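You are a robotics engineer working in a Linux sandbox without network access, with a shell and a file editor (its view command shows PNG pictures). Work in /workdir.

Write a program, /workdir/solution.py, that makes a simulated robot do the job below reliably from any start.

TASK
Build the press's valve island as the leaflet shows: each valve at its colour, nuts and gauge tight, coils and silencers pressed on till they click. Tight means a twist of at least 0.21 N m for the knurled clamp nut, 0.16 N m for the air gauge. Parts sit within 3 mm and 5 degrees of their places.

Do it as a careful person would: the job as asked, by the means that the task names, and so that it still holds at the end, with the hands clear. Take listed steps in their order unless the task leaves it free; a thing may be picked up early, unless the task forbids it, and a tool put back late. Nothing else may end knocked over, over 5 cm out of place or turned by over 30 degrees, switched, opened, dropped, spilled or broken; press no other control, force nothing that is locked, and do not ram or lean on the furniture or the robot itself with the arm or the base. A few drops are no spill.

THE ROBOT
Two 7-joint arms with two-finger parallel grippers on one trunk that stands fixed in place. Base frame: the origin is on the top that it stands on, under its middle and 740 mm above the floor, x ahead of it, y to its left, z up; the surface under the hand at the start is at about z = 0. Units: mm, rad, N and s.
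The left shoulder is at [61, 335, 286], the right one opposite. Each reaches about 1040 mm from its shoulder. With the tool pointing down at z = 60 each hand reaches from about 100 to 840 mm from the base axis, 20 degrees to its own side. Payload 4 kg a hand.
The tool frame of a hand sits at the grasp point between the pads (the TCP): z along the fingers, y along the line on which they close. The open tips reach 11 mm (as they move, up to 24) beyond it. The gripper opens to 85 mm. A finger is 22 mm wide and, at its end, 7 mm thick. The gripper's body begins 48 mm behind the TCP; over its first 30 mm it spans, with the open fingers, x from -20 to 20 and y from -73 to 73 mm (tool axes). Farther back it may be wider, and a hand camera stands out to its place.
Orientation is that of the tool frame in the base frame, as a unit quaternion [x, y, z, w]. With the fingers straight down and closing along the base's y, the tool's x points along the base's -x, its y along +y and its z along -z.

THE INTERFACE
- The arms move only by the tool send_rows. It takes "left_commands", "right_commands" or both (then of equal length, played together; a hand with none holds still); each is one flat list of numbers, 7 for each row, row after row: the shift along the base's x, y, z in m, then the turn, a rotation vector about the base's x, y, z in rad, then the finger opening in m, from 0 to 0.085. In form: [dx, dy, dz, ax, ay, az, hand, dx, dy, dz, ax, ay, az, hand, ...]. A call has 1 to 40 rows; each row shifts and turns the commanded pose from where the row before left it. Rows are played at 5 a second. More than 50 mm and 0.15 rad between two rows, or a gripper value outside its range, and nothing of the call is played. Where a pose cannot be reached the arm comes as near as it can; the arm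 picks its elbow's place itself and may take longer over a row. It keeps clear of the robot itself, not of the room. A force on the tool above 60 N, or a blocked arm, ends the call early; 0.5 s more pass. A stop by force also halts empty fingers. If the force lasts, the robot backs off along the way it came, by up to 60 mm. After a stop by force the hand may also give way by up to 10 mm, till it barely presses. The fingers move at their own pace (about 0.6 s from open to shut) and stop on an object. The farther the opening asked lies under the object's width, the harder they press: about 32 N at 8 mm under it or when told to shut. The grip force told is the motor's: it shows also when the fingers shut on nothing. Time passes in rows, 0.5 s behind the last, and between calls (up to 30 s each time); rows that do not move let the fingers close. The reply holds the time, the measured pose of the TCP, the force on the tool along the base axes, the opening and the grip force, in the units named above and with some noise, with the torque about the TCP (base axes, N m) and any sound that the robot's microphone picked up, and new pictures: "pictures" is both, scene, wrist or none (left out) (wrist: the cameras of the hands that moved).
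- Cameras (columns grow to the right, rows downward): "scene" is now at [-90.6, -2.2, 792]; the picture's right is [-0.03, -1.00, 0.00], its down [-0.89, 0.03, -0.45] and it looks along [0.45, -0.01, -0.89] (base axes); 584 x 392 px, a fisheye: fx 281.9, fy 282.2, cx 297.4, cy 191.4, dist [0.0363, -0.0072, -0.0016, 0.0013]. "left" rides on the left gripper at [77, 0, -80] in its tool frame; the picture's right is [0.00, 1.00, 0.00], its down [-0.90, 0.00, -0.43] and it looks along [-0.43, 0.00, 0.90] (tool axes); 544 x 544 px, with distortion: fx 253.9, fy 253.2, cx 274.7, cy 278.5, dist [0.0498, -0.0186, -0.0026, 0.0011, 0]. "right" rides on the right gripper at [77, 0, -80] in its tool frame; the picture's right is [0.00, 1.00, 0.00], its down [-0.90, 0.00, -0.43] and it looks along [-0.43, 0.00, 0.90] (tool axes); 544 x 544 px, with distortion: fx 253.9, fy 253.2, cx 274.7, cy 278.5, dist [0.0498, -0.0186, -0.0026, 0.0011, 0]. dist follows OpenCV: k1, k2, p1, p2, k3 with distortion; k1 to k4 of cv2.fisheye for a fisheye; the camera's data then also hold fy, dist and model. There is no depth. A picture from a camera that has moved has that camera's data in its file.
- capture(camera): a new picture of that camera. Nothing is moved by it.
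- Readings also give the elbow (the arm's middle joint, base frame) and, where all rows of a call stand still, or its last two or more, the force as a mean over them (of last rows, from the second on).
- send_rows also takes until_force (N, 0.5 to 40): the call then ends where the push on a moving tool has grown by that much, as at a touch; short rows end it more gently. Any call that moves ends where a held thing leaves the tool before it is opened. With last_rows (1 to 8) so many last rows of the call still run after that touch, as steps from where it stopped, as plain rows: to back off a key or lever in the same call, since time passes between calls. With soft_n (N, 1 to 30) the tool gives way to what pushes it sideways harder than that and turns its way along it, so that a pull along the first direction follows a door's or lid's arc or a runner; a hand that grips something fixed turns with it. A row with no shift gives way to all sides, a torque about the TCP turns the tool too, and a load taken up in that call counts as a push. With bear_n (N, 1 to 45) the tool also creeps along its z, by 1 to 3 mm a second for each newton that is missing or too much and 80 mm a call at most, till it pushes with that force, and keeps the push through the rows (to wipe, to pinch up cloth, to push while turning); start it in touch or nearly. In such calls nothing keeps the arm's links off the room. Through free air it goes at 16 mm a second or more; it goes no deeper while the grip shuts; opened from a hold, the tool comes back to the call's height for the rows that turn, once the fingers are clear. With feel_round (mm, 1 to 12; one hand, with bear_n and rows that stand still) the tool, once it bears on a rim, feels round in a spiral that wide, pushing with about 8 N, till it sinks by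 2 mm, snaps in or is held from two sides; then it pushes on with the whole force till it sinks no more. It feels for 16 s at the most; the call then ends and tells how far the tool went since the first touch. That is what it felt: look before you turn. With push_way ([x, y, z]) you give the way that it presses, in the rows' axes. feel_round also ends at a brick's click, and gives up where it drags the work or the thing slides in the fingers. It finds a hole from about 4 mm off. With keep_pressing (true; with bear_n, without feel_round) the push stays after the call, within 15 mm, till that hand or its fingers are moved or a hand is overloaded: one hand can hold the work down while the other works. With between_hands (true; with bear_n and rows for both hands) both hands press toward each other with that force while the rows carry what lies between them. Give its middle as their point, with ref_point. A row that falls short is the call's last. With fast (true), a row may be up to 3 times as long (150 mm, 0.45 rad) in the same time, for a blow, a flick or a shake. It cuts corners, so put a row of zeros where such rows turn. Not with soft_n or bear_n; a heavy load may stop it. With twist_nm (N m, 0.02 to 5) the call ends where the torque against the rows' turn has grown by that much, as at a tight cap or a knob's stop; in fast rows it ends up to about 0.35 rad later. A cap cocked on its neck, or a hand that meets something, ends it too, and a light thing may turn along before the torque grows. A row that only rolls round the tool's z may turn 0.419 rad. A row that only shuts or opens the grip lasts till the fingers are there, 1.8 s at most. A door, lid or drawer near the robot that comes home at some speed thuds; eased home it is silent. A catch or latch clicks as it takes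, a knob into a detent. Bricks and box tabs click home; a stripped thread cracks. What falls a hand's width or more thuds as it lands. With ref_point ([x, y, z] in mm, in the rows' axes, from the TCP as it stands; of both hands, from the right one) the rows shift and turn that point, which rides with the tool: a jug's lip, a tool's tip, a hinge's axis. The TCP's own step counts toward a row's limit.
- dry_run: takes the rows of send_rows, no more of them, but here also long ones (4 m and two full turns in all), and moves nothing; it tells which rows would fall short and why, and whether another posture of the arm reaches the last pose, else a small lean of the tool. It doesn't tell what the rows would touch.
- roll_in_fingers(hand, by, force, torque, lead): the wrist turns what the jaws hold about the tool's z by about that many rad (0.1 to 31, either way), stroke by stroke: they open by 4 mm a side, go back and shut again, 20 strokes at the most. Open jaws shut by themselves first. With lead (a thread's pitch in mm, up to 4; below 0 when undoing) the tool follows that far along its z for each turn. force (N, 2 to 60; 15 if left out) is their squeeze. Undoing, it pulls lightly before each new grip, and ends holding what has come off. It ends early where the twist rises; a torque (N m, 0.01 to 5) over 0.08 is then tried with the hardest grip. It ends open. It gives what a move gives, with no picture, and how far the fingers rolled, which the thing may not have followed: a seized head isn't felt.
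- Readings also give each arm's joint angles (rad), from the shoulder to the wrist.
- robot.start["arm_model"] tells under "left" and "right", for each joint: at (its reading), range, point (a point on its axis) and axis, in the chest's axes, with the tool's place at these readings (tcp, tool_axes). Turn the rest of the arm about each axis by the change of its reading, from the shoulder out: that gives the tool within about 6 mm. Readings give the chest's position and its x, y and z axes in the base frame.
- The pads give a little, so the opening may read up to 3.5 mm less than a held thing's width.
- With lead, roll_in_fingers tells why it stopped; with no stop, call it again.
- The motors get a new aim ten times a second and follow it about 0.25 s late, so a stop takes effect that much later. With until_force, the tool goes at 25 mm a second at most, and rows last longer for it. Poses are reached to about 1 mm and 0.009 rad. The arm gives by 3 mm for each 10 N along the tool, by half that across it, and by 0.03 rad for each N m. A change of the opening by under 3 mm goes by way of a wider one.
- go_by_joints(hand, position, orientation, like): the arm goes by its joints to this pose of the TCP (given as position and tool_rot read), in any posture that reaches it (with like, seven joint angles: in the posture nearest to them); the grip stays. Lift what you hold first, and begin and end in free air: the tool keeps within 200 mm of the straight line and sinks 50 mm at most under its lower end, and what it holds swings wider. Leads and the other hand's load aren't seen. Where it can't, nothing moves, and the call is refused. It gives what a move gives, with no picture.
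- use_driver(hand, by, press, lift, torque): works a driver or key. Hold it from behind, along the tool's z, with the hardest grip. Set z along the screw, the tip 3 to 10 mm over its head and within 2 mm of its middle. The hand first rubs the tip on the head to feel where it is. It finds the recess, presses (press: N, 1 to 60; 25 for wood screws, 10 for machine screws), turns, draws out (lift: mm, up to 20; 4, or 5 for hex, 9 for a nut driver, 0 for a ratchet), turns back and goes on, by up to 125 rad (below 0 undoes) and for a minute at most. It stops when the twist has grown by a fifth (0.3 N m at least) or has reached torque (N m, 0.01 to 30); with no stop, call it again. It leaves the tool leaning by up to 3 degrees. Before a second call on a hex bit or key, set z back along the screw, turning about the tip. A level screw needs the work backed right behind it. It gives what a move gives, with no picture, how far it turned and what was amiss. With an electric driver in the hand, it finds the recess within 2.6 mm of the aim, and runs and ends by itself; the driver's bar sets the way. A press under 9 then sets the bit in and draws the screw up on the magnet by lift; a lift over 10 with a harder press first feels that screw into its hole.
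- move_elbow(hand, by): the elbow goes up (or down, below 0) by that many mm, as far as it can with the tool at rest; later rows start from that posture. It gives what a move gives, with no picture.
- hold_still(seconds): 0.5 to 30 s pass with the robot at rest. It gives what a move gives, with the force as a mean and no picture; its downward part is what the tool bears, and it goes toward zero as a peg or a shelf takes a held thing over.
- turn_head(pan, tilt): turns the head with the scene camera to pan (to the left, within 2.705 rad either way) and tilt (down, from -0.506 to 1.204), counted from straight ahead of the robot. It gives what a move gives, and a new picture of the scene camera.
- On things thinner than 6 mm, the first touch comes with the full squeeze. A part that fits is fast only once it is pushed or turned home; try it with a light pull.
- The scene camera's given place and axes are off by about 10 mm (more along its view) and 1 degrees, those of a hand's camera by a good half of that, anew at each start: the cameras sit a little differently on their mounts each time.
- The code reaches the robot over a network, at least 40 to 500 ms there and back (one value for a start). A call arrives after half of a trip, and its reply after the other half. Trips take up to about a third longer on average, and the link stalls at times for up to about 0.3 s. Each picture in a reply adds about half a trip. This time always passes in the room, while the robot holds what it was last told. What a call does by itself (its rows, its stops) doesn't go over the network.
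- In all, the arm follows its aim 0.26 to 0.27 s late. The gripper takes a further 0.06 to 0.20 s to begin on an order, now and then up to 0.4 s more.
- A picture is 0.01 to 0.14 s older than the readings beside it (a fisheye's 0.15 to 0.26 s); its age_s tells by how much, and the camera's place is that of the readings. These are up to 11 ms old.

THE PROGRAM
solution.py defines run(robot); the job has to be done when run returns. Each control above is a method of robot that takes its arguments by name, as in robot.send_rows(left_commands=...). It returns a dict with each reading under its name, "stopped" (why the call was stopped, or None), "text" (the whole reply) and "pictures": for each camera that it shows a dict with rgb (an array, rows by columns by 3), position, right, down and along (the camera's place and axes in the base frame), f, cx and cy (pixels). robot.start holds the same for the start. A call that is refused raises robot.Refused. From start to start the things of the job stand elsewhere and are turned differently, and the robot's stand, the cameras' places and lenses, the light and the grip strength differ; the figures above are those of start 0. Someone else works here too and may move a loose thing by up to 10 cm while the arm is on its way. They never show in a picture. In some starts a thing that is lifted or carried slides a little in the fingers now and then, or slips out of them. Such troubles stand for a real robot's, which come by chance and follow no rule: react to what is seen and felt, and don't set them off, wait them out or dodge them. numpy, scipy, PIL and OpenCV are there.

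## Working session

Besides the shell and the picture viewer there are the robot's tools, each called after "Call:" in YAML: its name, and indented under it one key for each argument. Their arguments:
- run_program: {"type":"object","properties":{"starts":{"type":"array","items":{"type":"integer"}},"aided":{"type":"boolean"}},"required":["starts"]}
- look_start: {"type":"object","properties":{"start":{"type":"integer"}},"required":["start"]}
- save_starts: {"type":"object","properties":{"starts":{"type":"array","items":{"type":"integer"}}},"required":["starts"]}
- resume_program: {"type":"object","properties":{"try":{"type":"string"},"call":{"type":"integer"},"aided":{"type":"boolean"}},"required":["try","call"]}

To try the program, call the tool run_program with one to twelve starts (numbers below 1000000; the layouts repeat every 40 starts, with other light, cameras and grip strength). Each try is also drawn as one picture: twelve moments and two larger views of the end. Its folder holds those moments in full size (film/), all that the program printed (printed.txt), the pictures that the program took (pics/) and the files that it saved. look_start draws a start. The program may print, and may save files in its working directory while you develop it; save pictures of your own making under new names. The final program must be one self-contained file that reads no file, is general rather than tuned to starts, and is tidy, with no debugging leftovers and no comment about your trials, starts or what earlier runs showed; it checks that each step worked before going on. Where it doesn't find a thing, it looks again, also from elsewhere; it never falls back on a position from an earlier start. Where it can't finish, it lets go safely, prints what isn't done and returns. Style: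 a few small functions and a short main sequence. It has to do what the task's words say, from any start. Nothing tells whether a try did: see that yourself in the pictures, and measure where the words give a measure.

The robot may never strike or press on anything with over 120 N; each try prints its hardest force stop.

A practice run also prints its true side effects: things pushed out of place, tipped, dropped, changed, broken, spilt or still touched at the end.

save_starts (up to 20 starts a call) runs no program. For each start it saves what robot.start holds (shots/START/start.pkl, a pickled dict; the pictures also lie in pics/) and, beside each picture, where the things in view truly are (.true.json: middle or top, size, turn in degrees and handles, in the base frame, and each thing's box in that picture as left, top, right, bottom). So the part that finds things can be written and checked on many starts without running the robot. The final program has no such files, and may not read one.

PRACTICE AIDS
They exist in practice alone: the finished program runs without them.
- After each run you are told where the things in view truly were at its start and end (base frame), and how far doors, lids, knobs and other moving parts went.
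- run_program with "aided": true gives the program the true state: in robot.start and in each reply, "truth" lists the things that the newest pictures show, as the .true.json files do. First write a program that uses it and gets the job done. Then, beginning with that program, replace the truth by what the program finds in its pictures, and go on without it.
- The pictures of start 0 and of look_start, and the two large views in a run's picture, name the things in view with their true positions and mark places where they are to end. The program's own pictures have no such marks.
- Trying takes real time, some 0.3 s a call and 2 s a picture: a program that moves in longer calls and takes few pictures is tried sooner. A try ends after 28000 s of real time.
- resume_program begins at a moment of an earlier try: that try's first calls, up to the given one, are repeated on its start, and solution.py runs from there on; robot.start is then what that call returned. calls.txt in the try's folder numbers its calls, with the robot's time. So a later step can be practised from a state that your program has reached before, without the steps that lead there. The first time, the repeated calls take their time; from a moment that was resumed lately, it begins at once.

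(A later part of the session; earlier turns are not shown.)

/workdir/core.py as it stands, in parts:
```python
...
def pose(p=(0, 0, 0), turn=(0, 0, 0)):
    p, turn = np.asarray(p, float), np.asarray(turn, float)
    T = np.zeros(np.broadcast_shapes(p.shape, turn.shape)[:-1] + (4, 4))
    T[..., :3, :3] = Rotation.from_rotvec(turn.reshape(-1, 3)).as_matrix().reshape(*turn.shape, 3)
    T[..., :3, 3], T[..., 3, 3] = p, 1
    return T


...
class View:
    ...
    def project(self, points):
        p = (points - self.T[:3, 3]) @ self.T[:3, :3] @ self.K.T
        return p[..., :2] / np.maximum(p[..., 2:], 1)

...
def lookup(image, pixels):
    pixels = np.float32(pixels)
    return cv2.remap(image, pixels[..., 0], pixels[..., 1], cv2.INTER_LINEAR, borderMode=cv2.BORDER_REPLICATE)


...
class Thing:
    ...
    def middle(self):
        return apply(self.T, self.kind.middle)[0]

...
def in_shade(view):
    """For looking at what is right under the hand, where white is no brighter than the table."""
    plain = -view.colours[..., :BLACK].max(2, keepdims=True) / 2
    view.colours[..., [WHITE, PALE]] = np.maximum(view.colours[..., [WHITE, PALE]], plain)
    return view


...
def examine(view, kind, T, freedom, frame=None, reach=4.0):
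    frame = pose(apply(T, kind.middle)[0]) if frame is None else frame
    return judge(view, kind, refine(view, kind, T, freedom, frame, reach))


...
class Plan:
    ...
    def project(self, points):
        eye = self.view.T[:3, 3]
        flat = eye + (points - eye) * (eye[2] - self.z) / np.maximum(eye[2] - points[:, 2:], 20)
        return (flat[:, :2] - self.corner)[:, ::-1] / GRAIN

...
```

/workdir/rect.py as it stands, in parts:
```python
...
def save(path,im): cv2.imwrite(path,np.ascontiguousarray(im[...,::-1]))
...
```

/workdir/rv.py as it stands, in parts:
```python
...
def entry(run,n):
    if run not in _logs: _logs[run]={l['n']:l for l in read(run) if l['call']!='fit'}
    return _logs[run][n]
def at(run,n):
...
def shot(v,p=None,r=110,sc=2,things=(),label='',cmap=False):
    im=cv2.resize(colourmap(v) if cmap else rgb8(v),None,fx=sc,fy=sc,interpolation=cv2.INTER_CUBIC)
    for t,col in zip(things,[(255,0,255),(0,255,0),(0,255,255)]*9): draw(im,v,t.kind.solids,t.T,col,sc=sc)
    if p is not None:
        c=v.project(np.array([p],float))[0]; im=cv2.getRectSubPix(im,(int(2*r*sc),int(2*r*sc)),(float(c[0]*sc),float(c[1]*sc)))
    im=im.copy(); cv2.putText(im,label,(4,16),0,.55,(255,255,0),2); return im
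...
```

Call:
run_program:
  starts: [1,6,12,13,19,20,23,25,26,27,28,29]
  aided: true

```text
start 1: the program ran to its end; ended at 1780 s after 484 calls; force stops 0; side effects: none; picture: runs/021_start1/film.png
truly, at the start (base frame, mm): throttle plate middle [390.0, -23.0, 6.0], turned -60.0 degrees; blue valve middle [287.0, 355.0, 24.0], turned 155.0 degrees; throttle plate middle [443.0, 138.0, 6.0], turned -111.0 degrees; red valve middle [415.0, 277.0, 24.0], turned -87.0 degrees; throttle plate middle [115.0, 148.0, 6.0], turned -65.0 degrees; green valve middle [287.0, 494.0, 24.0], turned 54.0 degrees; throttle plate middle [388.0, 461.0, 6.0], turned 146.0 degrees; yellow valve middle [379.0, 391.0, 24.0], turned -102.0 degrees; black clamp bar middle [577.0, 354.0, 5.0], turned 29.0 degrees; black coil middle [380.0, -84.0, 16.0], turned 158.0 degrees; black coil middle [230.0, -214.0, 16.0], turned -138.0 degrees; black coil middle [403.0, -202.0, 16.0], turned 33.0 degrees; black coil middle [204.0, -393.0, 16.0], turned 77.0 degrees; knurled clamp nut middle [491.0, -153.0, 7.0], turned 71.0 degrees; white silencer middle [468.0, -12.0, 24.0], turned 31.0 degrees; knurled clamp nut middle [460.0, -237.0, 7.0], turned -108.0 degrees
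truly, at the end (base frame, mm): throttle plate middle [275.0, 71.0, 40.0], turned -90.0 degrees; blue valve middle [274.0, 110.0, 70.0], turned -90.0 degrees; red valve middle [274.0, 71.0, 70.0], turned -90.0 degrees; throttle plate middle [275.0, -9.0, 40.0], turned -90.0 degrees; green valve middle [275.0, 30.0, 70.0], turned -90.0 degrees; throttle plate middle [274.0, 31.0, 40.0], turned 90.0 degrees; yellow valve middle [275.0, -10.0, 70.0], turned -90.0 degrees; black clamp bar middle [262.0, 51.0, 79.0], turned -90.0 degrees; black coil middle [288.0, 71.0, 90.0], turned -157.0 degrees; black coil middle [289.0, 30.0, 90.0], turned 93.0 degrees; black coil middle [289.0, -10.0, 90.0], turned 33.0 degrees; knurled clamp nut middle [261.0, -50.0, 91.0], turned -102.0 degrees; white silencer middle [250.0, -108.0, 60.0], turned -61.0 degrees; knurled clamp nut middle [261.0, 150.0, 91.0], turned -118.0 degrees
The valve island is built.
18 fitted ['10:#265 it slipped out of the fingers', '11:#299 it lies the other way round', '11:#310 no hand can get there', '11:#342 it does not sit right']
sim 1780 s, real 2248 s, cpu 230 s, calls 483

start 6: the program ran to its end; ended at 1651 s after 423 calls; force stops 0; side effects: none; picture: runs/021_start6/film.png
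truly, at the start (base frame, mm): throttle plate middle [329.0, 216.0, 6.0], turned 0.0 degrees; blue valve middle [399.0, 487.0, 24.0], turned 86.0 degrees; throttle plate middle [544.0, 342.0, 6.0], turned 93.0 degrees; red valve middle [240.0, 321.0, 24.0], turned -148.0 degrees; throttle plate middle [396.0, 40.0, 6.0], turned 167.0 degrees; green valve middle [391.0, 602.0, 24.0], turned 110.0 degrees; throttle plate middle [349.0, 396.0, 6.0], turned -20.0 degrees; yellow valve middle [315.0, 321.0, 24.0], turned -92.0 degrees; black clamp bar middle [409.0, 344.0, 5.0], turned -88.0 degrees; black coil middle [113.0, -79.0, 16.0], turned 175.0 degrees; black coil middle [169.0, -181.0, 16.0], turned -112.0 degrees; black coil middle [252.0, -281.0, 16.0], turned -76.0 degrees; black coil middle [218.0, -374.0, 16.0], turned 154.0 degrees; knurled clamp nut middle [403.0, -126.0, 7.0], turned -38.0 degrees; white silencer middle [380.0, -245.0, 24.0], turned 78.0 degrees; knurled clamp nut middle [344.0, -136.0, 7.0], turned -4.0 degrees
truly, at the end (base frame, mm): blue valve middle [225.0, 110.0, 70.0], turned -90.0 degrees; red valve middle [225.0, 70.0, 70.0], turned -89.0 degrees; green valve middle [225.0, 30.0, 70.0], turned -90.0 degrees; throttle plate middle [226.0, -10.0, 40.0], turned -90.0 degrees; yellow valve middle [226.0, -10.0, 70.0], turned -90.0 degrees; black clamp bar middle [211.0, 49.0, 79.0], turned -90.0 degrees; black coil middle [239.0, 30.0, 90.0], turned 160.0 degrees; black coil middle [240.0, -10.0, 90.0], turned -176.0 degrees; knurled clamp nut middle [211.0, -50.0, 91.0], turned -80.0 degrees; white silencer middle [250.0, -108.0, 60.0], turned 122.0 degrees; knurled clamp nut middle [211.0, 150.0, 91.0], turned -49.0 degrees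; white silencer middle [200.0, -108.0, 60.0], turned 94.0 degrees
The valve island is built.
18 fitted []
sim 1651 s, real 2157 s, cpu 199 s, calls 423

start 12: the program ran to its end; ended at 1616 s after 411 calls; force stops 0; side effects: none; picture: runs/021_start12/film.png
truly, at the start (base frame, mm): throttle plate middle [277.0, 342.0, 6.0], turned -35.0 degrees; blue valve middle [246.0, 412.0, 24.0], turned 54.0 degrees; throttle plate middle [118.0, 259.0, 6.0], turned 175.0 degrees; red valve middle [275.0, 242.0, 24.0], turned 88.0 degrees; throttle plate middle [157.0, 25.0, 6.0], turned 164.0 degrees; green valve middle [443.0, 480.0, 24.0], turned -154.0 degrees; throttle plate middle [409.0, 226.0, 6.0], turned 107.0 degrees; yellow valve middle [270.0, 282.0, 24.0], turned -87.0 degrees; black clamp bar middle [466.0, 263.0, 5.0], turned -90.0 degrees; black coil middle [279.0, -316.0, 16.0], turned -136.0 degrees; black coil middle [157.0, -358.0, 16.0], turned 168.0 degrees; black coil middle [231.0, -428.0, 16.0], turned -137.0 degrees; black coil middle [260.0, -556.0, 16.0], turned 18.0 degrees; knurled clamp nut middle [393.0, -259.0, 7.0], turned -15.0 degrees; white silencer middle [452.0, -321.0, 24.0], turned 81.0 degrees; knurled clamp nut middle [445.0, -413.0, 7.0], turned 101.0 degrees
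truly, at the end (base frame, mm): blue valve middle [276.0, 11.0, 70.0], turned -90.0 degrees; red valve middle [275.0, -29.0, 70.0], turned -90.0 degrees; throttle plate middle [275.0, 10.0, 40.0], turned 90.0 degrees; green valve middle [275.0, -70.0, 70.0], turned -90.0 degrees; yellow valve middle [275.0, -110.0, 70.0], turned -90.0 degrees; black clamp bar middle [262.0, -50.0, 79.0], turned -90.0 degrees; black coil middle [289.0, -70.0, 90.0], turned -62.0 degrees; black coil middle [290.0, 11.0, 90.0], turned 12.0 degrees; knurled clamp nut middle [261.0, 50.0, 91.0], turned 91.0 degrees; air gauge middle [275.0, 105.0, 54.0], turned 115.0 degrees
The valve island is built.
18 fitted ['4:#123 the robot refused: it found no way there']
sim 1616 s, real 2113 s, cpu 189 s, calls 407

start 13: the program ran to its end; ended at 2007 s after 514 calls; force stops 0; side effects: none; picture: runs/021_start13/film.png
truly, at the start (base frame, mm): throttle plate middle [195.0, 392.0, 6.0], turned -107.0 degrees; blue valve middle [220.0, 480.0, 24.0], turned -29.0 degrees; throttle plate middle [292.0, 590.0, 6.0], turned -58.0 degrees; red valve middle [278.0, 320.0, 24.0], turned 99.0 degrees; throttle plate middle [391.0, 120.0, 6.0], turned 55.0 degrees; green valve middle [179.0, 603.0, 24.0], turned 116.0 degrees; yellow valve middle [312.0, 392.0, 24.0], turned -36.0 degrees; black clamp bar middle [416.0, 390.0, 5.0], turned -111.0 degrees; black coil middle [200.0, -159.0, 16.0], turned 134.0 degrees; black coil middle [95.0, -153.0, 16.0], turned -112.0 degrees; black coil middle [112.0, -199.0, 16.0], turned -171.0 degrees; black coil middle [193.0, -272.0, 16.0], turned 53.0 degrees; knurled clamp nut middle [374.0, -82.0, 7.0], turned 61.0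 degrees; white silencer middle [385.0, -176.0, 24.0], turned 124.0 degrees; knurled clamp nut middle [417.0, -301.0, 7.0], turned -101.0 degrees; white silencer middle [305.0, -220.0, 28.0], turned -90.0 degrees
truly, at the end (base frame, mm): throttle plate middle [225.0, 80.0, 40.0], turned 90.0 degrees; blue valve middle [225.0, 160.0, 70.0], turned -90.0 degrees; throttle plate middle [224.0, 120.0, 40.0], turned -90.0 degrees; red valve middle [225.0, 119.0, 70.0], turned -90.0 degrees; throttle plate middle [225.0, 160.0, 40.0], turned 90.0 degrees; green valve middle [225.0, 80.0, 70.0], turned -90.0 degrees; throttle plate middle [224.0, 40.0, 40.0], turned -90.0 degrees; yellow valve middle [225.0, 40.0, 70.0], turned -90.0 degrees; black clamp bar middle [211.0, 100.0, 79.0], turned -90.0 degrees; black coil middle [239.0, 160.0, 90.0], turned 89.0 degrees; black coil middle [239.0, 40.0, 90.0], turned -22.0 degrees; black coil middle [239.0, 119.0, 90.0], turned 159.0 degrees; black coil middle [239.0, 80.0, 90.0], turned 80.0 degrees; knurled clamp nut middle [211.0, 0.0, 91.0], turned 47.0 degrees; white silencer middle [250.0, -58.0, 60.0], turned 155.0 degrees; knurled clamp nut middle [211.0, 200.0, 91.0], turned 63.0 degrees
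The valve island is built.
18 fitted ['1:#81 no hand can get there', '1:#84 it slipped out of the fingers', '3:#165 the hand does not get there', '4:#204 no hand can get there', '4:#221 no hand can get there']
sim 2006 s, real 2505 s, cpu 265 s, calls 514

start 19: the program ran to its end; ended at 1797 s after 491 calls; force stops 0; side effects: none; picture: runs/021_start19/film.png
truly, at the start (base frame, mm): throttle plate middle [362.0, 148.0, 6.0], turned -137.0 degrees; blue valve middle [145.0, 542.0, 24.0], turned -140.0 degrees; throttle plate middle [345.0, 290.0, 6.0], turned -69.0 degrees; red valve middle [343.0, 376.0, 24.0], turned 35.0 degrees; throttle plate middle [68.0, 612.0, 6.0], turned 77.0 degrees; green valve middle [99.0, 681.0, 24.0], turned -169.0 degrees; throttle plate middle [200.0, 688.0, 6.0], turned -92.0 degrees; yellow valve middle [305.0, 524.0, 24.0], turned -125.0 degrees; black clamp bar middle [441.0, 531.0, 5.0], turned 63.0 degrees; black coil middle [193.0, -83.0, 16.0], turned -15.0 degrees; black coil middle [100.0, -173.0, 16.0], turned -116.0 degrees; black coil middle [214.0, -203.0, 16.0], turned 74.0 degrees; black coil middle [230.0, -286.0, 16.0], turned 58.0 degrees; knurled clamp nut middle [381.0, 9.0, 7.0], turned -177.0 degrees; white silencer middle [341.0, 80.0, 24.0], turned -109.0 degrees; knurled clamp nut middle [457.0, -109.0, 7.0], turned 90.0 degrees
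truly, at the end (base frame, mm): throttle plate middle [225.0, 220.0, 40.0], turned -90.0 degrees; red valve middle [225.0, 220.0, 70.0], turned -90.0 degrees; throttle plate middle [225.0, 180.0, 40.0], turned -90.0 degrees; green valve middle [225.0, 180.0, 70.0], turned -90.0 degrees; throttle plate middle [225.0, 140.0, 40.0], turned -90.0 degrees; yellow valve middle [225.0, 140.0, 70.0], turned -90.0 degrees; black clamp bar middle [211.0, 201.0, 79.0], turned -90.0 degrees; black coil middle [239.0, 140.0, 90.0], turned -42.0 degrees; black coil middle [238.0, 180.0, 90.0], turned 89.0 degrees; knurled clamp nut middle [211.0, 100.0, 91.0], turned -157.0 degrees; white silencer middle [250.0, 42.0, 60.0], turned -123.0 degrees; white silencer middle [200.0, 42.0, 60.0], turned 107.0 degrees
The valve island is built.
18 fitted ['0:#75 it does not sit right', '2:#112 it slipped out of the fingers', '5:#182 no hand can get there', '9:#289 no hand can get there']
sim 1797 s, real 2353 s, cpu 217 s, calls 491

start 20: the program ran to its end; ended at 1914 s after 524 calls; force stops 0; side effects: none; picture: runs/021_start20/film.png
truly, at the start (base frame, mm): throttle plate middle [384.0, 389.0, 6.0], turned -91.0 degrees; blue valve middle [312.0, 451.0, 24.0], turned 169.0 degrees; throttle plate middle [431.0, 312.0, 6.0], turned -2.0 degrees; red valve middle [244.0, 413.0, 24.0], turned 136.0 degrees; throttle plate middle [115.0, 620.0, 6.0], turned 153.0 degrees; throttle plate middle [368.0, 609.0, 6.0], turned -18.0 degrees; yellow valve middle [322.0, 531.0, 24.0], turned -92.0 degrees; black clamp bar middle [559.0, 433.0, 5.0], turned 12.0 degrees; black coil middle [146.0, -26.0, 16.0], turned 32.0 degrees; black coil middle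 [177.0, -155.0, 16.0], turned 19.0 degrees; black coil middle [283.0, -190.0, 16.0], turned 43.0 degrees; black coil middle [204.0, -262.0, 16.0], turned -23.0 degrees; knurled clamp nut middle [300.0, -102.0, 7.0], turned 110.0 degrees; white silencer middle [433.0, 23.0, 24.0], turned 150.0 degrees; knurled clamp nut middle [455.0, -179.0, 7.0], turned -31.0 degrees; white silencer middle [386.0, -168.0, 24.0], turned -108.0 degrees
truly, at the end (base frame, mm): throttle plate middle [275.0, 90.0, 40.0], turned -90.0 degrees; green valve middle [276.0, 130.0, 70.0], turned -90.0 degrees; throttle plate middle [275.0, 130.0, 40.0], turned -90.0 degrees; yellow valve middle [276.0, 89.0, 70.0], turned -90.0 degrees; black clamp bar middle [261.0, 149.0, 79.0], turned -90.0 degrees; black coil middle [290.0, 130.0, 90.0], turned 3.0 degrees; black coil middle [290.0, 89.0, 90.0], turned -9.0 degrees; white silencer middle [300.0, -8.0, 60.0], turned 164.0 degrees; knurled clamp nut middle [261.0, 50.0, 91.0], turned 18.0 degrees; white silencer middle [250.0, -8.0, 60.0], turned -70.0 degrees
The valve island is built.
18 fitted ['2:#97 it has been moved', '10:#276 it slipped out of the fingers', '10:#290 it lies the other way round', '11:#326 no hand can get there', '11:#361 it does not sit right', '11:#384 it does not sit right', '16:#471 it slipped out of the fingers', '17:#498 it slipped out of the fingers']
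sim 1914 s, real 2411 s, cpu 242 s, calls 524

start 23: the program ran to its end; ended at 1626 s after 419 calls; force stops 0; side effects: none; picture: runs/021_start23/film.png
truly, at the start (base frame, mm): throttle plate middle [413.0, 102.0, 6.0], turned 27.0 degrees; blue valve middle [337.0, 456.0, 24.0], turned -116.0 degrees; throttle plate middle [511.0, 47.0, 6.0], turned 53.0 degrees; red valve middle [411.0, 284.0, 24.0], turned 114.0 degrees; throttle plate middle [172.0, 361.0, 6.0], turned 58.0 degrees; green valve middle [406.0, 559.0, 24.0], turned 46.0 degrees; throttle plate middle [158.0, 255.0, 6.0], turned -62.0 degrees; yellow valve middle [321.0, 371.0, 24.0], turned -60.0 degrees; black clamp bar middle [564.0, 406.0, 5.0], turned -37.0 degrees; black coil middle [416.0, -140.0, 16.0], turned 152.0 degrees; black coil middle [279.0, -259.0, 16.0], turned 143.0 degrees; black coil middle [279.0, -314.0, 16.0], turned -79.0 degrees; knurled clamp nut middle [446.0, -18.0, 7.0], turned -89.0 degrees; white silencer middle [386.0, -51.0, 24.0], turned -12.0 degrees; knurled clamp nut middle [461.0, -303.0, 7.0], turned 74.0 degrees; white silencer middle [355.0, -270.0, 28.0], turned -90.0 degrees
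truly, at the end (base frame, mm): throttle plate middle [275.0, 110.0, 40.0], turned 90.0 degrees; blue valve middle [275.0, 111.0, 70.0], turned -90.0 degrees; red valve middle [276.0, 71.0, 70.0], turned -90.0 degrees; green valve middle [274.0, 31.0, 70.0], turned -90.0 degrees; yellow valve middle [275.0, -10.0, 70.0], turned -90.0 degrees; black clamp bar middle [261.0, 50.0, 79.0], turned -90.0 degrees; black coil middle [289.0, 111.0, 90.0], turned 152.0 degrees; black coil middle [288.0, 30.0, 90.0], turned 173.0 degrees; black coil middle [290.0, 71.0, 90.0], turned -34.0 degrees; knurled clamp nut middle [261.0, 150.0, 91.0], turned -66.0 degrees; white silencer middle [300.0, -108.0, 60.0], turned -27.0 degrees; knurled clamp nut middle [261.0, -50.0, 91.0], turned 135.0 degrees; white silencer middle [250.0, -108.0, 60.0], turned -60.0 degrees; air gauge middle [275.0, 205.0, 54.0], turned 137.0 degrees
The valve island is built.
18 fitted ['3:#107 no hand can get there', '4:#138 no hand can get there']
sim 1626 s, real 2206 s, cpu 205 s, calls 419

start 25: the program ran to its end; ended at 1703 s after 453 calls; force stops 0; side effects: none; picture: runs/021_start25/film.png
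truly, at the start (base frame, mm): throttle plate middle [550.0, 471.0, 6.0], turned -76.0 degrees; blue valve middle [277.0, 491.0, 24.0], turned -88.0 degrees; red valve middle [319.0, 426.0, 24.0], turned 58.0 degrees; throttle plate middle [275.0, 583.0, 6.0], turned 109.0 degrees; green valve middle [359.0, 713.0, 24.0], turned -158.0 degrees; yellow valve middle [424.0, 490.0, 24.0], turned -19.0 degrees; black clamp bar middle [414.0, 266.0, 5.0], turned 111.0 degrees; black coil middle [241.0, -130.0, 16.0], turned -64.0 degrees; black coil middle [110.0, -82.0, 16.0], turned 111.0 degrees; black coil middle [181.0, -120.0, 16.0], turned -91.0 degrees; black coil middle [109.0, -243.0, 16.0], turned -168.0 degrees; knurled clamp nut middle [395.0, -4.0, 7.0], turned -156.0 degrees; white silencer middle [383.0, -123.0, 24.0], turned 159.0 degrees; knurled clamp nut middle [491.0, -192.0, 7.0], turned -46.0 degrees; white silencer middle [326.0, -173.0, 24.0], turned 145.0 degrees; air gauge middle [316.0, -276.0, 18.0], turned -116.0 degrees
truly, at the end (base frame, mm): throttle plate middle [275.0, 90.0, 40.0], turned 90.0 degrees; yellow valve middle [275.0, 90.0, 70.0], turned -90.0 degrees; black clamp bar middle [262.0, 151.0, 79.0], turned 90.0 degrees; black coil middle [289.0, 130.0, 90.0], turned 112.0 degrees; black coil middle [289.0, 90.0, 90.0], turned 102.0 degrees; knurled clamp nut middle [261.0, 50.0, 91.0], turned -155.0 degrees; white silencer middle [250.0, -8.0, 60.0], turned 159.0 degrees; knurled clamp nut middle [261.0, 250.0, 91.0], turned -23.0 degrees; white silencer middle [300.0, -8.0, 60.0], turned 130.0 degrees
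The valve island is built.
18 fitted ['0:#66 it does not sit right', '1:#90 it has been moved', '4:#162 no hand can get there']
sim 1703 s, real 2217 s, cpu 229 s, calls 453

start 26: the program ran to its end; ended at 1868 s after 488 calls; force stops 0; side effects: none; picture: runs/021_start26/film.png
truly, at the start (base frame, mm): throttle plate middle [455.0, 51.0, 6.0], turned 0.0 degrees; blue valve middle [560.0, 344.0, 24.0], turned -124.0 degrees; throttle plate middle [178.0, 406.0, 6.0], turned -167.0 degrees; red valve middle [412.0, 182.0, 24.0], turned -104.0 degrees; throttle plate middle [296.0, 259.0, 6.0], turned -11.0 degrees; green valve middle [435.0, 385.0, 24.0], turned -82.0 degrees; throttle plate middle [218.0, 267.0, 6.0], turned 41.0 degrees; yellow valve middle [405.0, 270.0, 24.0], turned 49.0 degrees; black clamp bar middle [495.0, 263.0, 5.0], turned -89.0 degrees; black coil middle [161.0, -233.0, 16.0], turned 63.0 degrees; black coil middle [288.0, -369.0, 16.0], turned 174.0 degrees; black coil middle [161.0, -375.0, 16.0], turned 139.0 degrees; knurled clamp nut middle [557.0, -272.0, 7.0], turned -38.0 degrees; white silencer middle [386.0, -227.0, 24.0], turned 28.0 degrees; knurled clamp nut middle [435.0, -256.0, 7.0], turned -123.0 degrees; white silencer middle [285.0, -296.0, 24.0], turned 155.0 degrees
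truly, at the end (base frame, mm): throttle plate middle [276.0, -110.0, 40.0], turned 90.0 degrees; green valve middle [276.0, -70.0, 70.0], turned -91.0 degrees; yellow valve middle [275.0, -110.0, 70.0], turned -90.0 degrees; black clamp bar middle [261.0, -49.0, 79.0], turned 90.0 degrees; black coil middle [290.0, -70.0, 90.0], turned 63.0 degrees; black coil middle [289.0, -110.0, 90.0], turned -174.0 degrees; knurled clamp nut middle [261.0, -150.0, 91.0], turned -53.0 degrees; white silencer middle [250.0, -208.0, 60.0], turned 104.0 degrees; knurled clamp nut middle [261.0, 50.0, 91.0], turned -58.0 degrees; white silencer middle [300.0, -208.0, 60.0], turned 156.0 degrees
The valve island is built.
18 fitted ['3:#109 it slipped out of the fingers', '4:#136 no hand can get there', '5:#199 it does not go onto its seat']
sim 1868 s, real 2351 s, cpu 225 s, calls 488

start 27: the program ran to its end; ended at 2021 s after 550 calls; force stops 0; side effects: none; picture: runs/021_start27/film.png
truly, at the start (base frame, mm): throttle plate middle [165.0, 308.0, 6.0], turned -150.0 degrees; blue valve middle [439.0, 439.0, 24.0], turned -70.0 degrees; throttle plate middle [459.0, 162.0, 6.0], turned 9.0 degrees; red valve middle [393.0, 297.0, 24.0], turned -33.0 degrees; throttle plate middle [266.0, 569.0, 6.0], turned -114.0 degrees; green valve middle [203.0, 488.0, 24.0], turned -54.0 degrees; yellow valve middle [335.0, 419.0, 24.0], turned -111.0 degrees; black clamp bar middle [574.0, 387.0, 5.0], turned 135.0 degrees; black coil middle [121.0, -59.0, 16.0], turned -48.0 degrees; black coil middle [171.0, -249.0, 16.0], turned -116.0 degrees; black coil middle [268.0, -211.0, 16.0], turned -132.0 degrees; black coil middle [241.0, -434.0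, 16.0], turned -74.0 degrees; knurled clamp nut middle [414.0, -160.0, 7.0], turned 58.0 degrees; white silencer middle [215.0, -245.0, 24.0], turned -77.0 degrees; knurled clamp nut middle [479.0, -285.0, 7.0], turned -90.0 degrees; white silencer middle [302.0, -268.0, 8.0], turned -85.0 degrees
truly, at the end (base frame, mm): throttle plate middle [275.0, 30.0, 40.0], turned -89.0 degrees; blue valve middle [275.0, 110.0, 70.0], turned -91.0 degrees; throttle plate middle [276.0, 109.0, 40.0], turned 90.0 degrees; red valve middle [275.0, 71.0, 70.0], turned -90.0 degrees; throttle plate middle [276.0, 70.0, 40.0], turned 90.0 degrees; green valve middle [276.0, 30.0, 70.0], turned -90.0 degrees; throttle plate middle [275.0, -10.0, 40.0], turned 90.0 degrees; yellow valve middle [274.0, -9.0, 70.0], turned -90.0 degrees; black clamp bar middle [262.0, 49.0, 79.0], turned 90.0 degrees; black coil middle [289.0, 110.0, 90.0], turned -17.0 degrees; black coil middle [288.0, -9.0, 90.0], turned -57.0 degrees; black coil middle [289.0, 70.0, 90.0], turned -12.0 degrees; knurled clamp nut middle [261.0, 150.0, 91.0], turned 133.0 degrees; white silencer middle [300.0, -108.0, 60.0], turned -107.0 degrees; knurled clamp nut middle [261.0, -50.0, 91.0], turned -102.0 degrees; white silencer middle [250.0, -108.0, 60.0], turned -180.0 degrees
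The valve island is built.
18 fitted ['4:#142 no hand can get there', '7:#220 it has been moved', '7:#266 it does not go onto its seat', '13:#425 no hand can get there', '17:#518 no hand can get there']
sim 2021 s, real 2582 s, cpu 223 s, calls 548

start 28: the program ran to its end; ended at 1704 s after 452 calls; force stops 0; side effects: none; picture: runs/021_start28/film.png
truly, at the start (base frame, mm): throttle plate middle [390.0, 53.0, 6.0], turned -69.0 degrees; blue valve middle [324.0, 415.0, 24.0], turned 56.0 degrees; throttle plate middle [177.0, 267.0, 6.0], turned -12.0 degrees; red valve middle [424.0, 197.0, 24.0], turned 96.0 degrees; throttle plate middle [358.0, 176.0, 6.0], turned 7.0 degrees; green valve middle [410.0, 426.0, 24.0], turned -99.0 degrees; throttle plate middle [269.0, 316.0, 6.0], turned 61.0 degrees; yellow valve middle [362.0, 315.0, 24.0], turned -5.0 degrees; black clamp bar middle [569.0, 451.0, 5.0], turned 39.0 degrees; black coil middle [192.0, -214.0, 16.0], turned -171.0 degrees; black coil middle [272.0, -209.0, 16.0], turned -65.0 degrees; black coil middle [249.0, -363.0, 16.0], turned 55.0 degrees; black coil middle [201.0, -414.0, 16.0], turned -79.0 degrees; knurled clamp nut middle [468.0, -268.0, 7.0], turned -98.0 degrees; white silencer middle [444.0, -135.0, 24.0], turned -156.0 degrees; knurled clamp nut middle [439.0, -215.0, 7.0], turned 179.0 degrees
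truly, at the end (base frame, mm): throttle plate middle [276.0, -10.0, 40.0], turned -90.0 degrees; throttle plate middle [275.0, 70.0, 40.0], turned -90.0 degrees; red valve middle [275.0, 70.0, 70.0], turned -90.0 degrees; throttle plate middle [276.0, 30.0, 40.0], turned -90.0 degrees; green valve middle [275.0, 30.0, 70.0], turned -90.0 degrees; throttle plate middle [275.0, 110.0, 40.0], turned 91.0 degrees; yellow valve middle [275.0, -9.0, 70.0], turned -90.0 degrees; black clamp bar middle [262.0, 51.0, 79.0], turned -90.0 degrees; black coil middle [289.0, 70.0, 90.0], turned 173.0 degrees; black coil middle [289.0, 30.0, 90.0], turned 40.0 degrees; black coil middle [289.0, -9.0, 90.0], turned -79.0 degrees; knurled clamp nut middle [261.0, -50.0, 91.0], turned -37.0 degrees; white silencer middle [300.0, -108.0, 60.0], turned -139.0 degrees; white silencer middle [250.0, -108.0, 60.0], turned -120.0 degrees
The valve island is built.
18 fitted ['0:#73 it does not sit right', '3:#127 it slipped out of the fingers', '4:#157 it slipped out of the fingers', '5:#190 it slipped out of the fingers']
sim 1704 s, real 2139 s, cpu 209 s, calls 452

start 29: the program ran to its end; ended at 2080 s after 539 calls; force stops 0; side effects: none; picture: runs/021_start29/film.png
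truly, at the start (base frame, mm): throttle plate middle [429.0, 157.0, 6.0], turned 1.0 degrees; blue valve middle [547.0, 421.0, 24.0], turned -147.0 degrees; throttle plate middle [174.0, 186.0, 6.0], turned -29.0 degrees; red valve middle [303.0, 383.0, 24.0], turned -91.0 degrees; throttle plate middle [187.0, 284.0, 6.0], turned 9.0 degrees; green valve middle [309.0, 458.0, 24.0], turned 97.0 degrees; yellow valve middle [441.0, 391.0, 24.0], turned -169.0 degrees; black clamp bar middle [361.0, 270.0, 5.0], turned -5.0 degrees; black coil middle [206.0, -184.0, 16.0], turned 43.0 degrees; black coil middle [240.0, -281.0, 16.0], turned -135.0 degrees; black coil middle [177.0, -288.0, 16.0], turned -74.0 degrees; black coil middle [260.0, -345.0, 16.0], turned -25.0 degrees; knurled clamp nut middle [552.0, -170.0, 7.0], turned -145.0 degrees; white silencer middle [331.0, -116.0, 28.0], turned -51.0 degrees; knurled clamp nut middle [458.0, -319.0, 7.0], turned -136.0 degrees; white silencer middle [401.0, -200.0, 8.0], turned -87.0 degrees
truly, at the end (base frame, mm): throttle plate middle [275.0, 70.0, 40.0], turned -90.0 degrees; red valve middle [275.0, 70.0, 70.0], turned -90.0 degrees; throttle plate middle [275.0, 30.0, 40.0], turned -90.0 degrees; green valve middle [275.0, 30.0, 70.0], turned -91.0 degrees; throttle plate middle [275.0, -9.0, 40.0], turned -90.0 degrees; yellow valve middle [275.0, -10.0, 70.0], turned -90.0 degrees; black clamp bar middle [262.0, 50.0, 79.0], turned -90.0 degrees; black coil middle [289.0, 70.0, 90.0], turned 147.0 degrees; black coil middle [289.0, 30.0, 90.0], turned 60.0 degrees; black coil middle [289.0, -10.0, 90.0], turned -146.0 degrees; white silencer middle [250.0, -108.0, 60.0], turned -77.0 degrees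; knurled clamp nut middle [261.0, -50.0, 91.0], turned -119.0 degrees; white silencer middle [300.0, -108.0, 60.0], turned -16.0 degrees
The valve island is built.
18 fitted ['2:#96 no hand can get there', '4:#146 no hand can get there', '14:#363 the robot refused: it found no way there', '16:#423 it is not where it seemed to be', '17:#455 there is none to be seen', '17:#461 there is none to be seen', '17:#469 there is none to be seen', '17:#486 it has been moved', '17:#502 it has been moved']
sim 2080 s, real 2649 s, cpu 330 s, calls 536
```

```bash
cd /workdir && cp -r src src_021; for s in 16 17; do awk -v k=$s '/^FIT/{on=($2==k)} on' runs/021_start29/log.txt | grep "^FIT\|TROUBLE\|^ plan\|^ seen\|^ exam\|PIC" | sed 's/F\[.*//; s/look.look n2//' | cut -c1-130 | awk '/^   #/{p=$1" "$3" "$4" "$5" "$6" "$7" "$8;next} {print p,$0; p=""}' ; done | head -90
```

```text
 FIT 16 silencer call 405 t 1571
  plan silencer (334.4 -113.4 0.0 y0 t0) q0.67 left w 16 (334.4 -113.4 46.1 y0 t-0)
#408 l (334.2 -112.8 150.5 y-0 t-0)  seen silencer 400,-198 t89 q0.79
  plan silencer (334.4 -113.4 0.0 y0 t0) q0.67 left w 16 (334.4 -113.4 46.1 y0 t-0)
#411 l (379.7 -139.7 143.3 y150 t-0)  seen silencer 400,-198 t89 q0.82
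  plan silencer (334.4 -113.4 0.0 y0 t0) q0.67 left w 16 (334.4 -113.4 46.1 y180 t-0)
#413 l (334.0 -60.6 143.3 y-90 t-0)  seen 
  plan silencer (334.4 -113.4 0.0 y0 t0) q0.67 left w 16 (334.4 -113.4 46.1 y180 t-0)
#415 l (297.0 -151.3 144.0 y45 t-0)  seen silencer 400,-198 t89 q0.79
  plan silencer (334.4 -113.4 0.0 y0 t0) q0.67 left w 16 (334.4 -113.4 46.1 y0 t-0)
#417 l (385.5 -100.1 143.5 y-165 t-0)  seen silencer 400,-198 t89 q0.79
  plan silencer (334.4 -113.4 0.0 y0 t0) q0.67 left w 16 (334.4 -113.4 46.1 y180 t-0)
#419 l (288.4 -86.6 143.5 y-30 t-0)  seen 
  plan silencer (334.4 -113.4 0.0 y0 t0) q0.67 left w 16 (334.4 -113.4 46.1 y0 t-0)
#421 l (334.2 -166.1 143.5 y90 t-0)  seen silencer 400,-199 t89 q0.77
  plan silencer (334.4 -113.4 0.0 y0 t0) q0.67 left w 16 (334.4 -113.4 46.1 y0 t-0)
#423 l (361.2 -67.9 143.2 y-120 t-0)  seen silencer 400,-198 t89 q0.71
 TROUBLE Failed it is not where it seemed to be
  plan silencer (376.7 -196.5 7.7 y-5 t90) q0.71 right w 16 (419.4 -200.3 27.3 y-5 t-45)
#429 r (413.7 -249.7 140.3 y105 t-0)  seen silencer 400,-199 t89 q0.91
  plan silencer (377.2 -200.2 7.7 y1 t90) q0.91 right w 16 (420.2 -199.6 27.3 y1 t-45)
 FIT 17 silencer call 449 t 1751
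#451 r (340.6 -125.6 259.8 y150 t-0)  seen silencer 316,90 t89 q0.56; silencer 315,51 t89 q0.56
  plan silencer (322.9 68.1 41.8 y107 t90) q0.56 NO GRASP
#453 r (362.0 64.0 162.0 y150 t-0)  seen 
  plan silencer (322.9 68.1 41.8 y107 t90) q0.28 NO GRASP
#455 r (353.6 53.2 161.8 y135 t-0)  seen 
 TROUBLE Lost there is none to be seen
#457 r (343.7 88.2 260.0 y-75 t-0)  seen silencer 297,49 t89 q0.56
  plan silencer (274.9 44.2 41.8 y13 t90) q0.56 NO GRASP
#459 r (284.3 100.9 161.4 y-75 t-0)  seen 
  plan silencer (274.9 44.2 41.8 y13 t90) q0.28 NO GRASP
#461 r (335.1 12.3 161.4 y135 t-0)  seen 
 TROUBLE Lost there is none to be seen
#463 r (317.0 -19.3 259.9 y60 t-0)  seen 
#465 r (393.8 -64.3 260.0 y45 t-0)  seen silencer 310,3 t89 q0.57
  plan silencer (303.4 -18.4 41.8 y72 t90) q0.57 NO GRASP
#467 r (297.4 -47.4 161.6 y75 t-0)  seen 
  plan silencer (303.4 -18.4 41.8 y72 t90) q0.29 NO GRASP
#469 r (347.9 -33.2 161.7 y135 t-0)  seen 
 TROUBLE Lost there is none to be seen
#471 r (384.1 -32.9 259.7 y-180 t-0)  seen silencer 297,11 t89 q0.58
  plan silencer (274.4 17.6 41.8 y-14 t90) q0.58 NO GRASP
#473 r (348.1 25.6 162.0 y-165 t-0)  seen silencer 335,-125 t89 q0.59
  plan silencer (274.4 17.6 41.8 y-14 t90) q0.29 NO GRASP
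#475 r (335.0 -25.4 161.8 y135 t-0)  seen silencer 334,-128 t89 q0.75
  plan silencer (327.0 -106.4 7.7 y-72 t90) q0.75 NO GRASP
#477 r (334.3 -75.5 140.3 y-90 t-0)  seen 
  plan silencer (327.0 -106.4 7.7 y-72 t90) q0.75 NO GRASP
#479 r (296.9 -166.1 140.0 y45 t-0)  seen 
  plan silencer (327.0 -106.4 7.7 y-72 t90) q0.75 NO GRASP
#481 r (387.4 -128.8 139.7 y180 t-0)  seen silencer 331,-116 t0 q0.95
  plan silencer (331.2 -116.4 0.0 y0 t0) q0.95 right w 16 (337.2 -116.4 53.1 y180 t-0)
#486 r (337.3 -115.6 53.7 y180 t-0) TROUBLE Blocked it has been moved
  plan silencer (331.2 -116.4 0.0 y0 t0) q0.95 right w 16 (337.2 -116.4 53.1 y0 t-0)
#489 r (337.4 -116.9 149.7 y0 t-0)  seen 
  plan silencer (331.2 -116.4 0.0 y0 t0) q0.95 right w 16 (337.2 -116.4 53.1 y-0 t-0)
#492 r (368.8 -153.6 143.9 y135 t-0)  seen 
  plan silencer (331.2 -116.4 0.0 y0 t0) q0.95 right w 16 (337.2 -116.4 53.1 y0 t-0)
#494 r (331.8 -63.4 143.2 y-90 t-0)  seen 
  plan silencer (331.2 -116.4 0.0 y0 t0) q0.95 right w 16 (337.2 -116.4 53.1 y0 t-0)
#496 r (293.8 -153.3 143.5 y45 t-0)  seen 
  plan silencer (331.2 -116.4 0.0 y0 t0) q0.95 right w 16 (337.2 -116.4 53.1 y0 t-0)
#498 r (384.3 -116.5 143.5 y180 t-0)  seen silencer 331,-116 t0 q0.97
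  plan silencer (331.6 -116.6 0.0 y0 t0) q0.97 right w 16 (337.6 -116.6 53.1 y0 t-0)
#502 r (337.3 -116.4 53.9 y0 t-0) TROUBLE Blocked it has been moved
  plan silencer (331.6 -116.6 0.0 y0 t0) q0.97 left w 16 (337.6 -116.6 53.1 y180 t-0)
#509 l (337.7 -116.5 150.6 y-180 t-0)  seen silencer 332,-116 t0 q0.89
  plan silencer (332.2 -116.7 0.0 y0 t0) q0.89 left w 16 (338.2 -116.7 53.1 y180 t-0)
```

```bash
cd /workdir && cat > t42.py <<'E'
from rv import *
run='021_start29'; ims=[]; p=np.array((331,-116,24.))
for n in (408,411,417,453,475,477,481,486,489,492,502,509):
    b,v=at(run,n); tr=[(t['centre'],t['tilt']) for t in v.truth if 'silen' in t['name'] and np.linalg.norm(t['centre']-p)<30]
    if 'pick' in entry(run,n)['stack']: v=S.in_shade(v)
    g=S.examine(v,S.SILENCER,S.pose((*p[:2],0)),S.ON_TABLE)
    print(n,tr,'q%.2f gain %.0f shown %.2f'%(g.quality,g.gain,g.shown), S.lookup(np.uint8(v.free),v.project(p[None,None]))[0], b.rack and b.rack.middle.round())
    r=65
    ims+=[shot(v,p,r=r,sc=130/r,things=[g][:0],label=str(n)),shot(v,p,r=r,sc=130/r,things=[g],cmap=True)]
save('pics/m.png',mont(ims,6))
E
python3 t42.py
```

```text
408 [([331.0, -116.0, 28.0], 0)] q0.89 gain 559 shown 1.00 [0] [ 355. -285.    9.]
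411 [([331.0, -116.0, 28.0], 0)] q0.98 gain 583 shown 1.00 [0] [ 354. -285.    9.]
417 [([331.0, -116.0, 28.0], 0)] q0.98 gain 586 shown 1.00 [0] [ 354. -285.    9.]
453 [([331.0, -116.0, 28.0], 0)] q0.55 gain 639 shown 1.00 [0] [ 355. -285.    9.]
475 [([331.0, -116.0, 28.0], 0)] q0.52 gain 373 shown 1.00 [1] [ 355. -285.    9.]
477 [([331.0, -116.0, 28.0], 0)] q0.93 gain 598 shown 1.00 [0] [ 355. -285.    9.]
481 [([331.0, -116.0, 28.0], 0)] q0.94 gain 550 shown 1.00 [1] [ 355. -285.    9.]
486 [([331.0, -116.0, 28.0], 0)] q0.30 gain 137 shown 0.95 [0] [ 355. -285.    9.]
489 [([331.0, -116.0, 28.0], 0)] q0.86 gain 576 shown 1.00 [0] [ 355. -285.    9.]
492 [([331.0, -116.0, 28.0], 0)] q0.97 gain 559 shown 1.00 [0] [ 355. -285.    9.]
502 [([331.0, -116.0, 28.0], 0)] q0.57 gain 425 shown 1.00 [0] [ 356. -285.    9.]
509 [([331.0, -116.0, 28.0], 0)] q0.89 gain 526 shown 1.00 [1] [ 356. -285.    9.]
```

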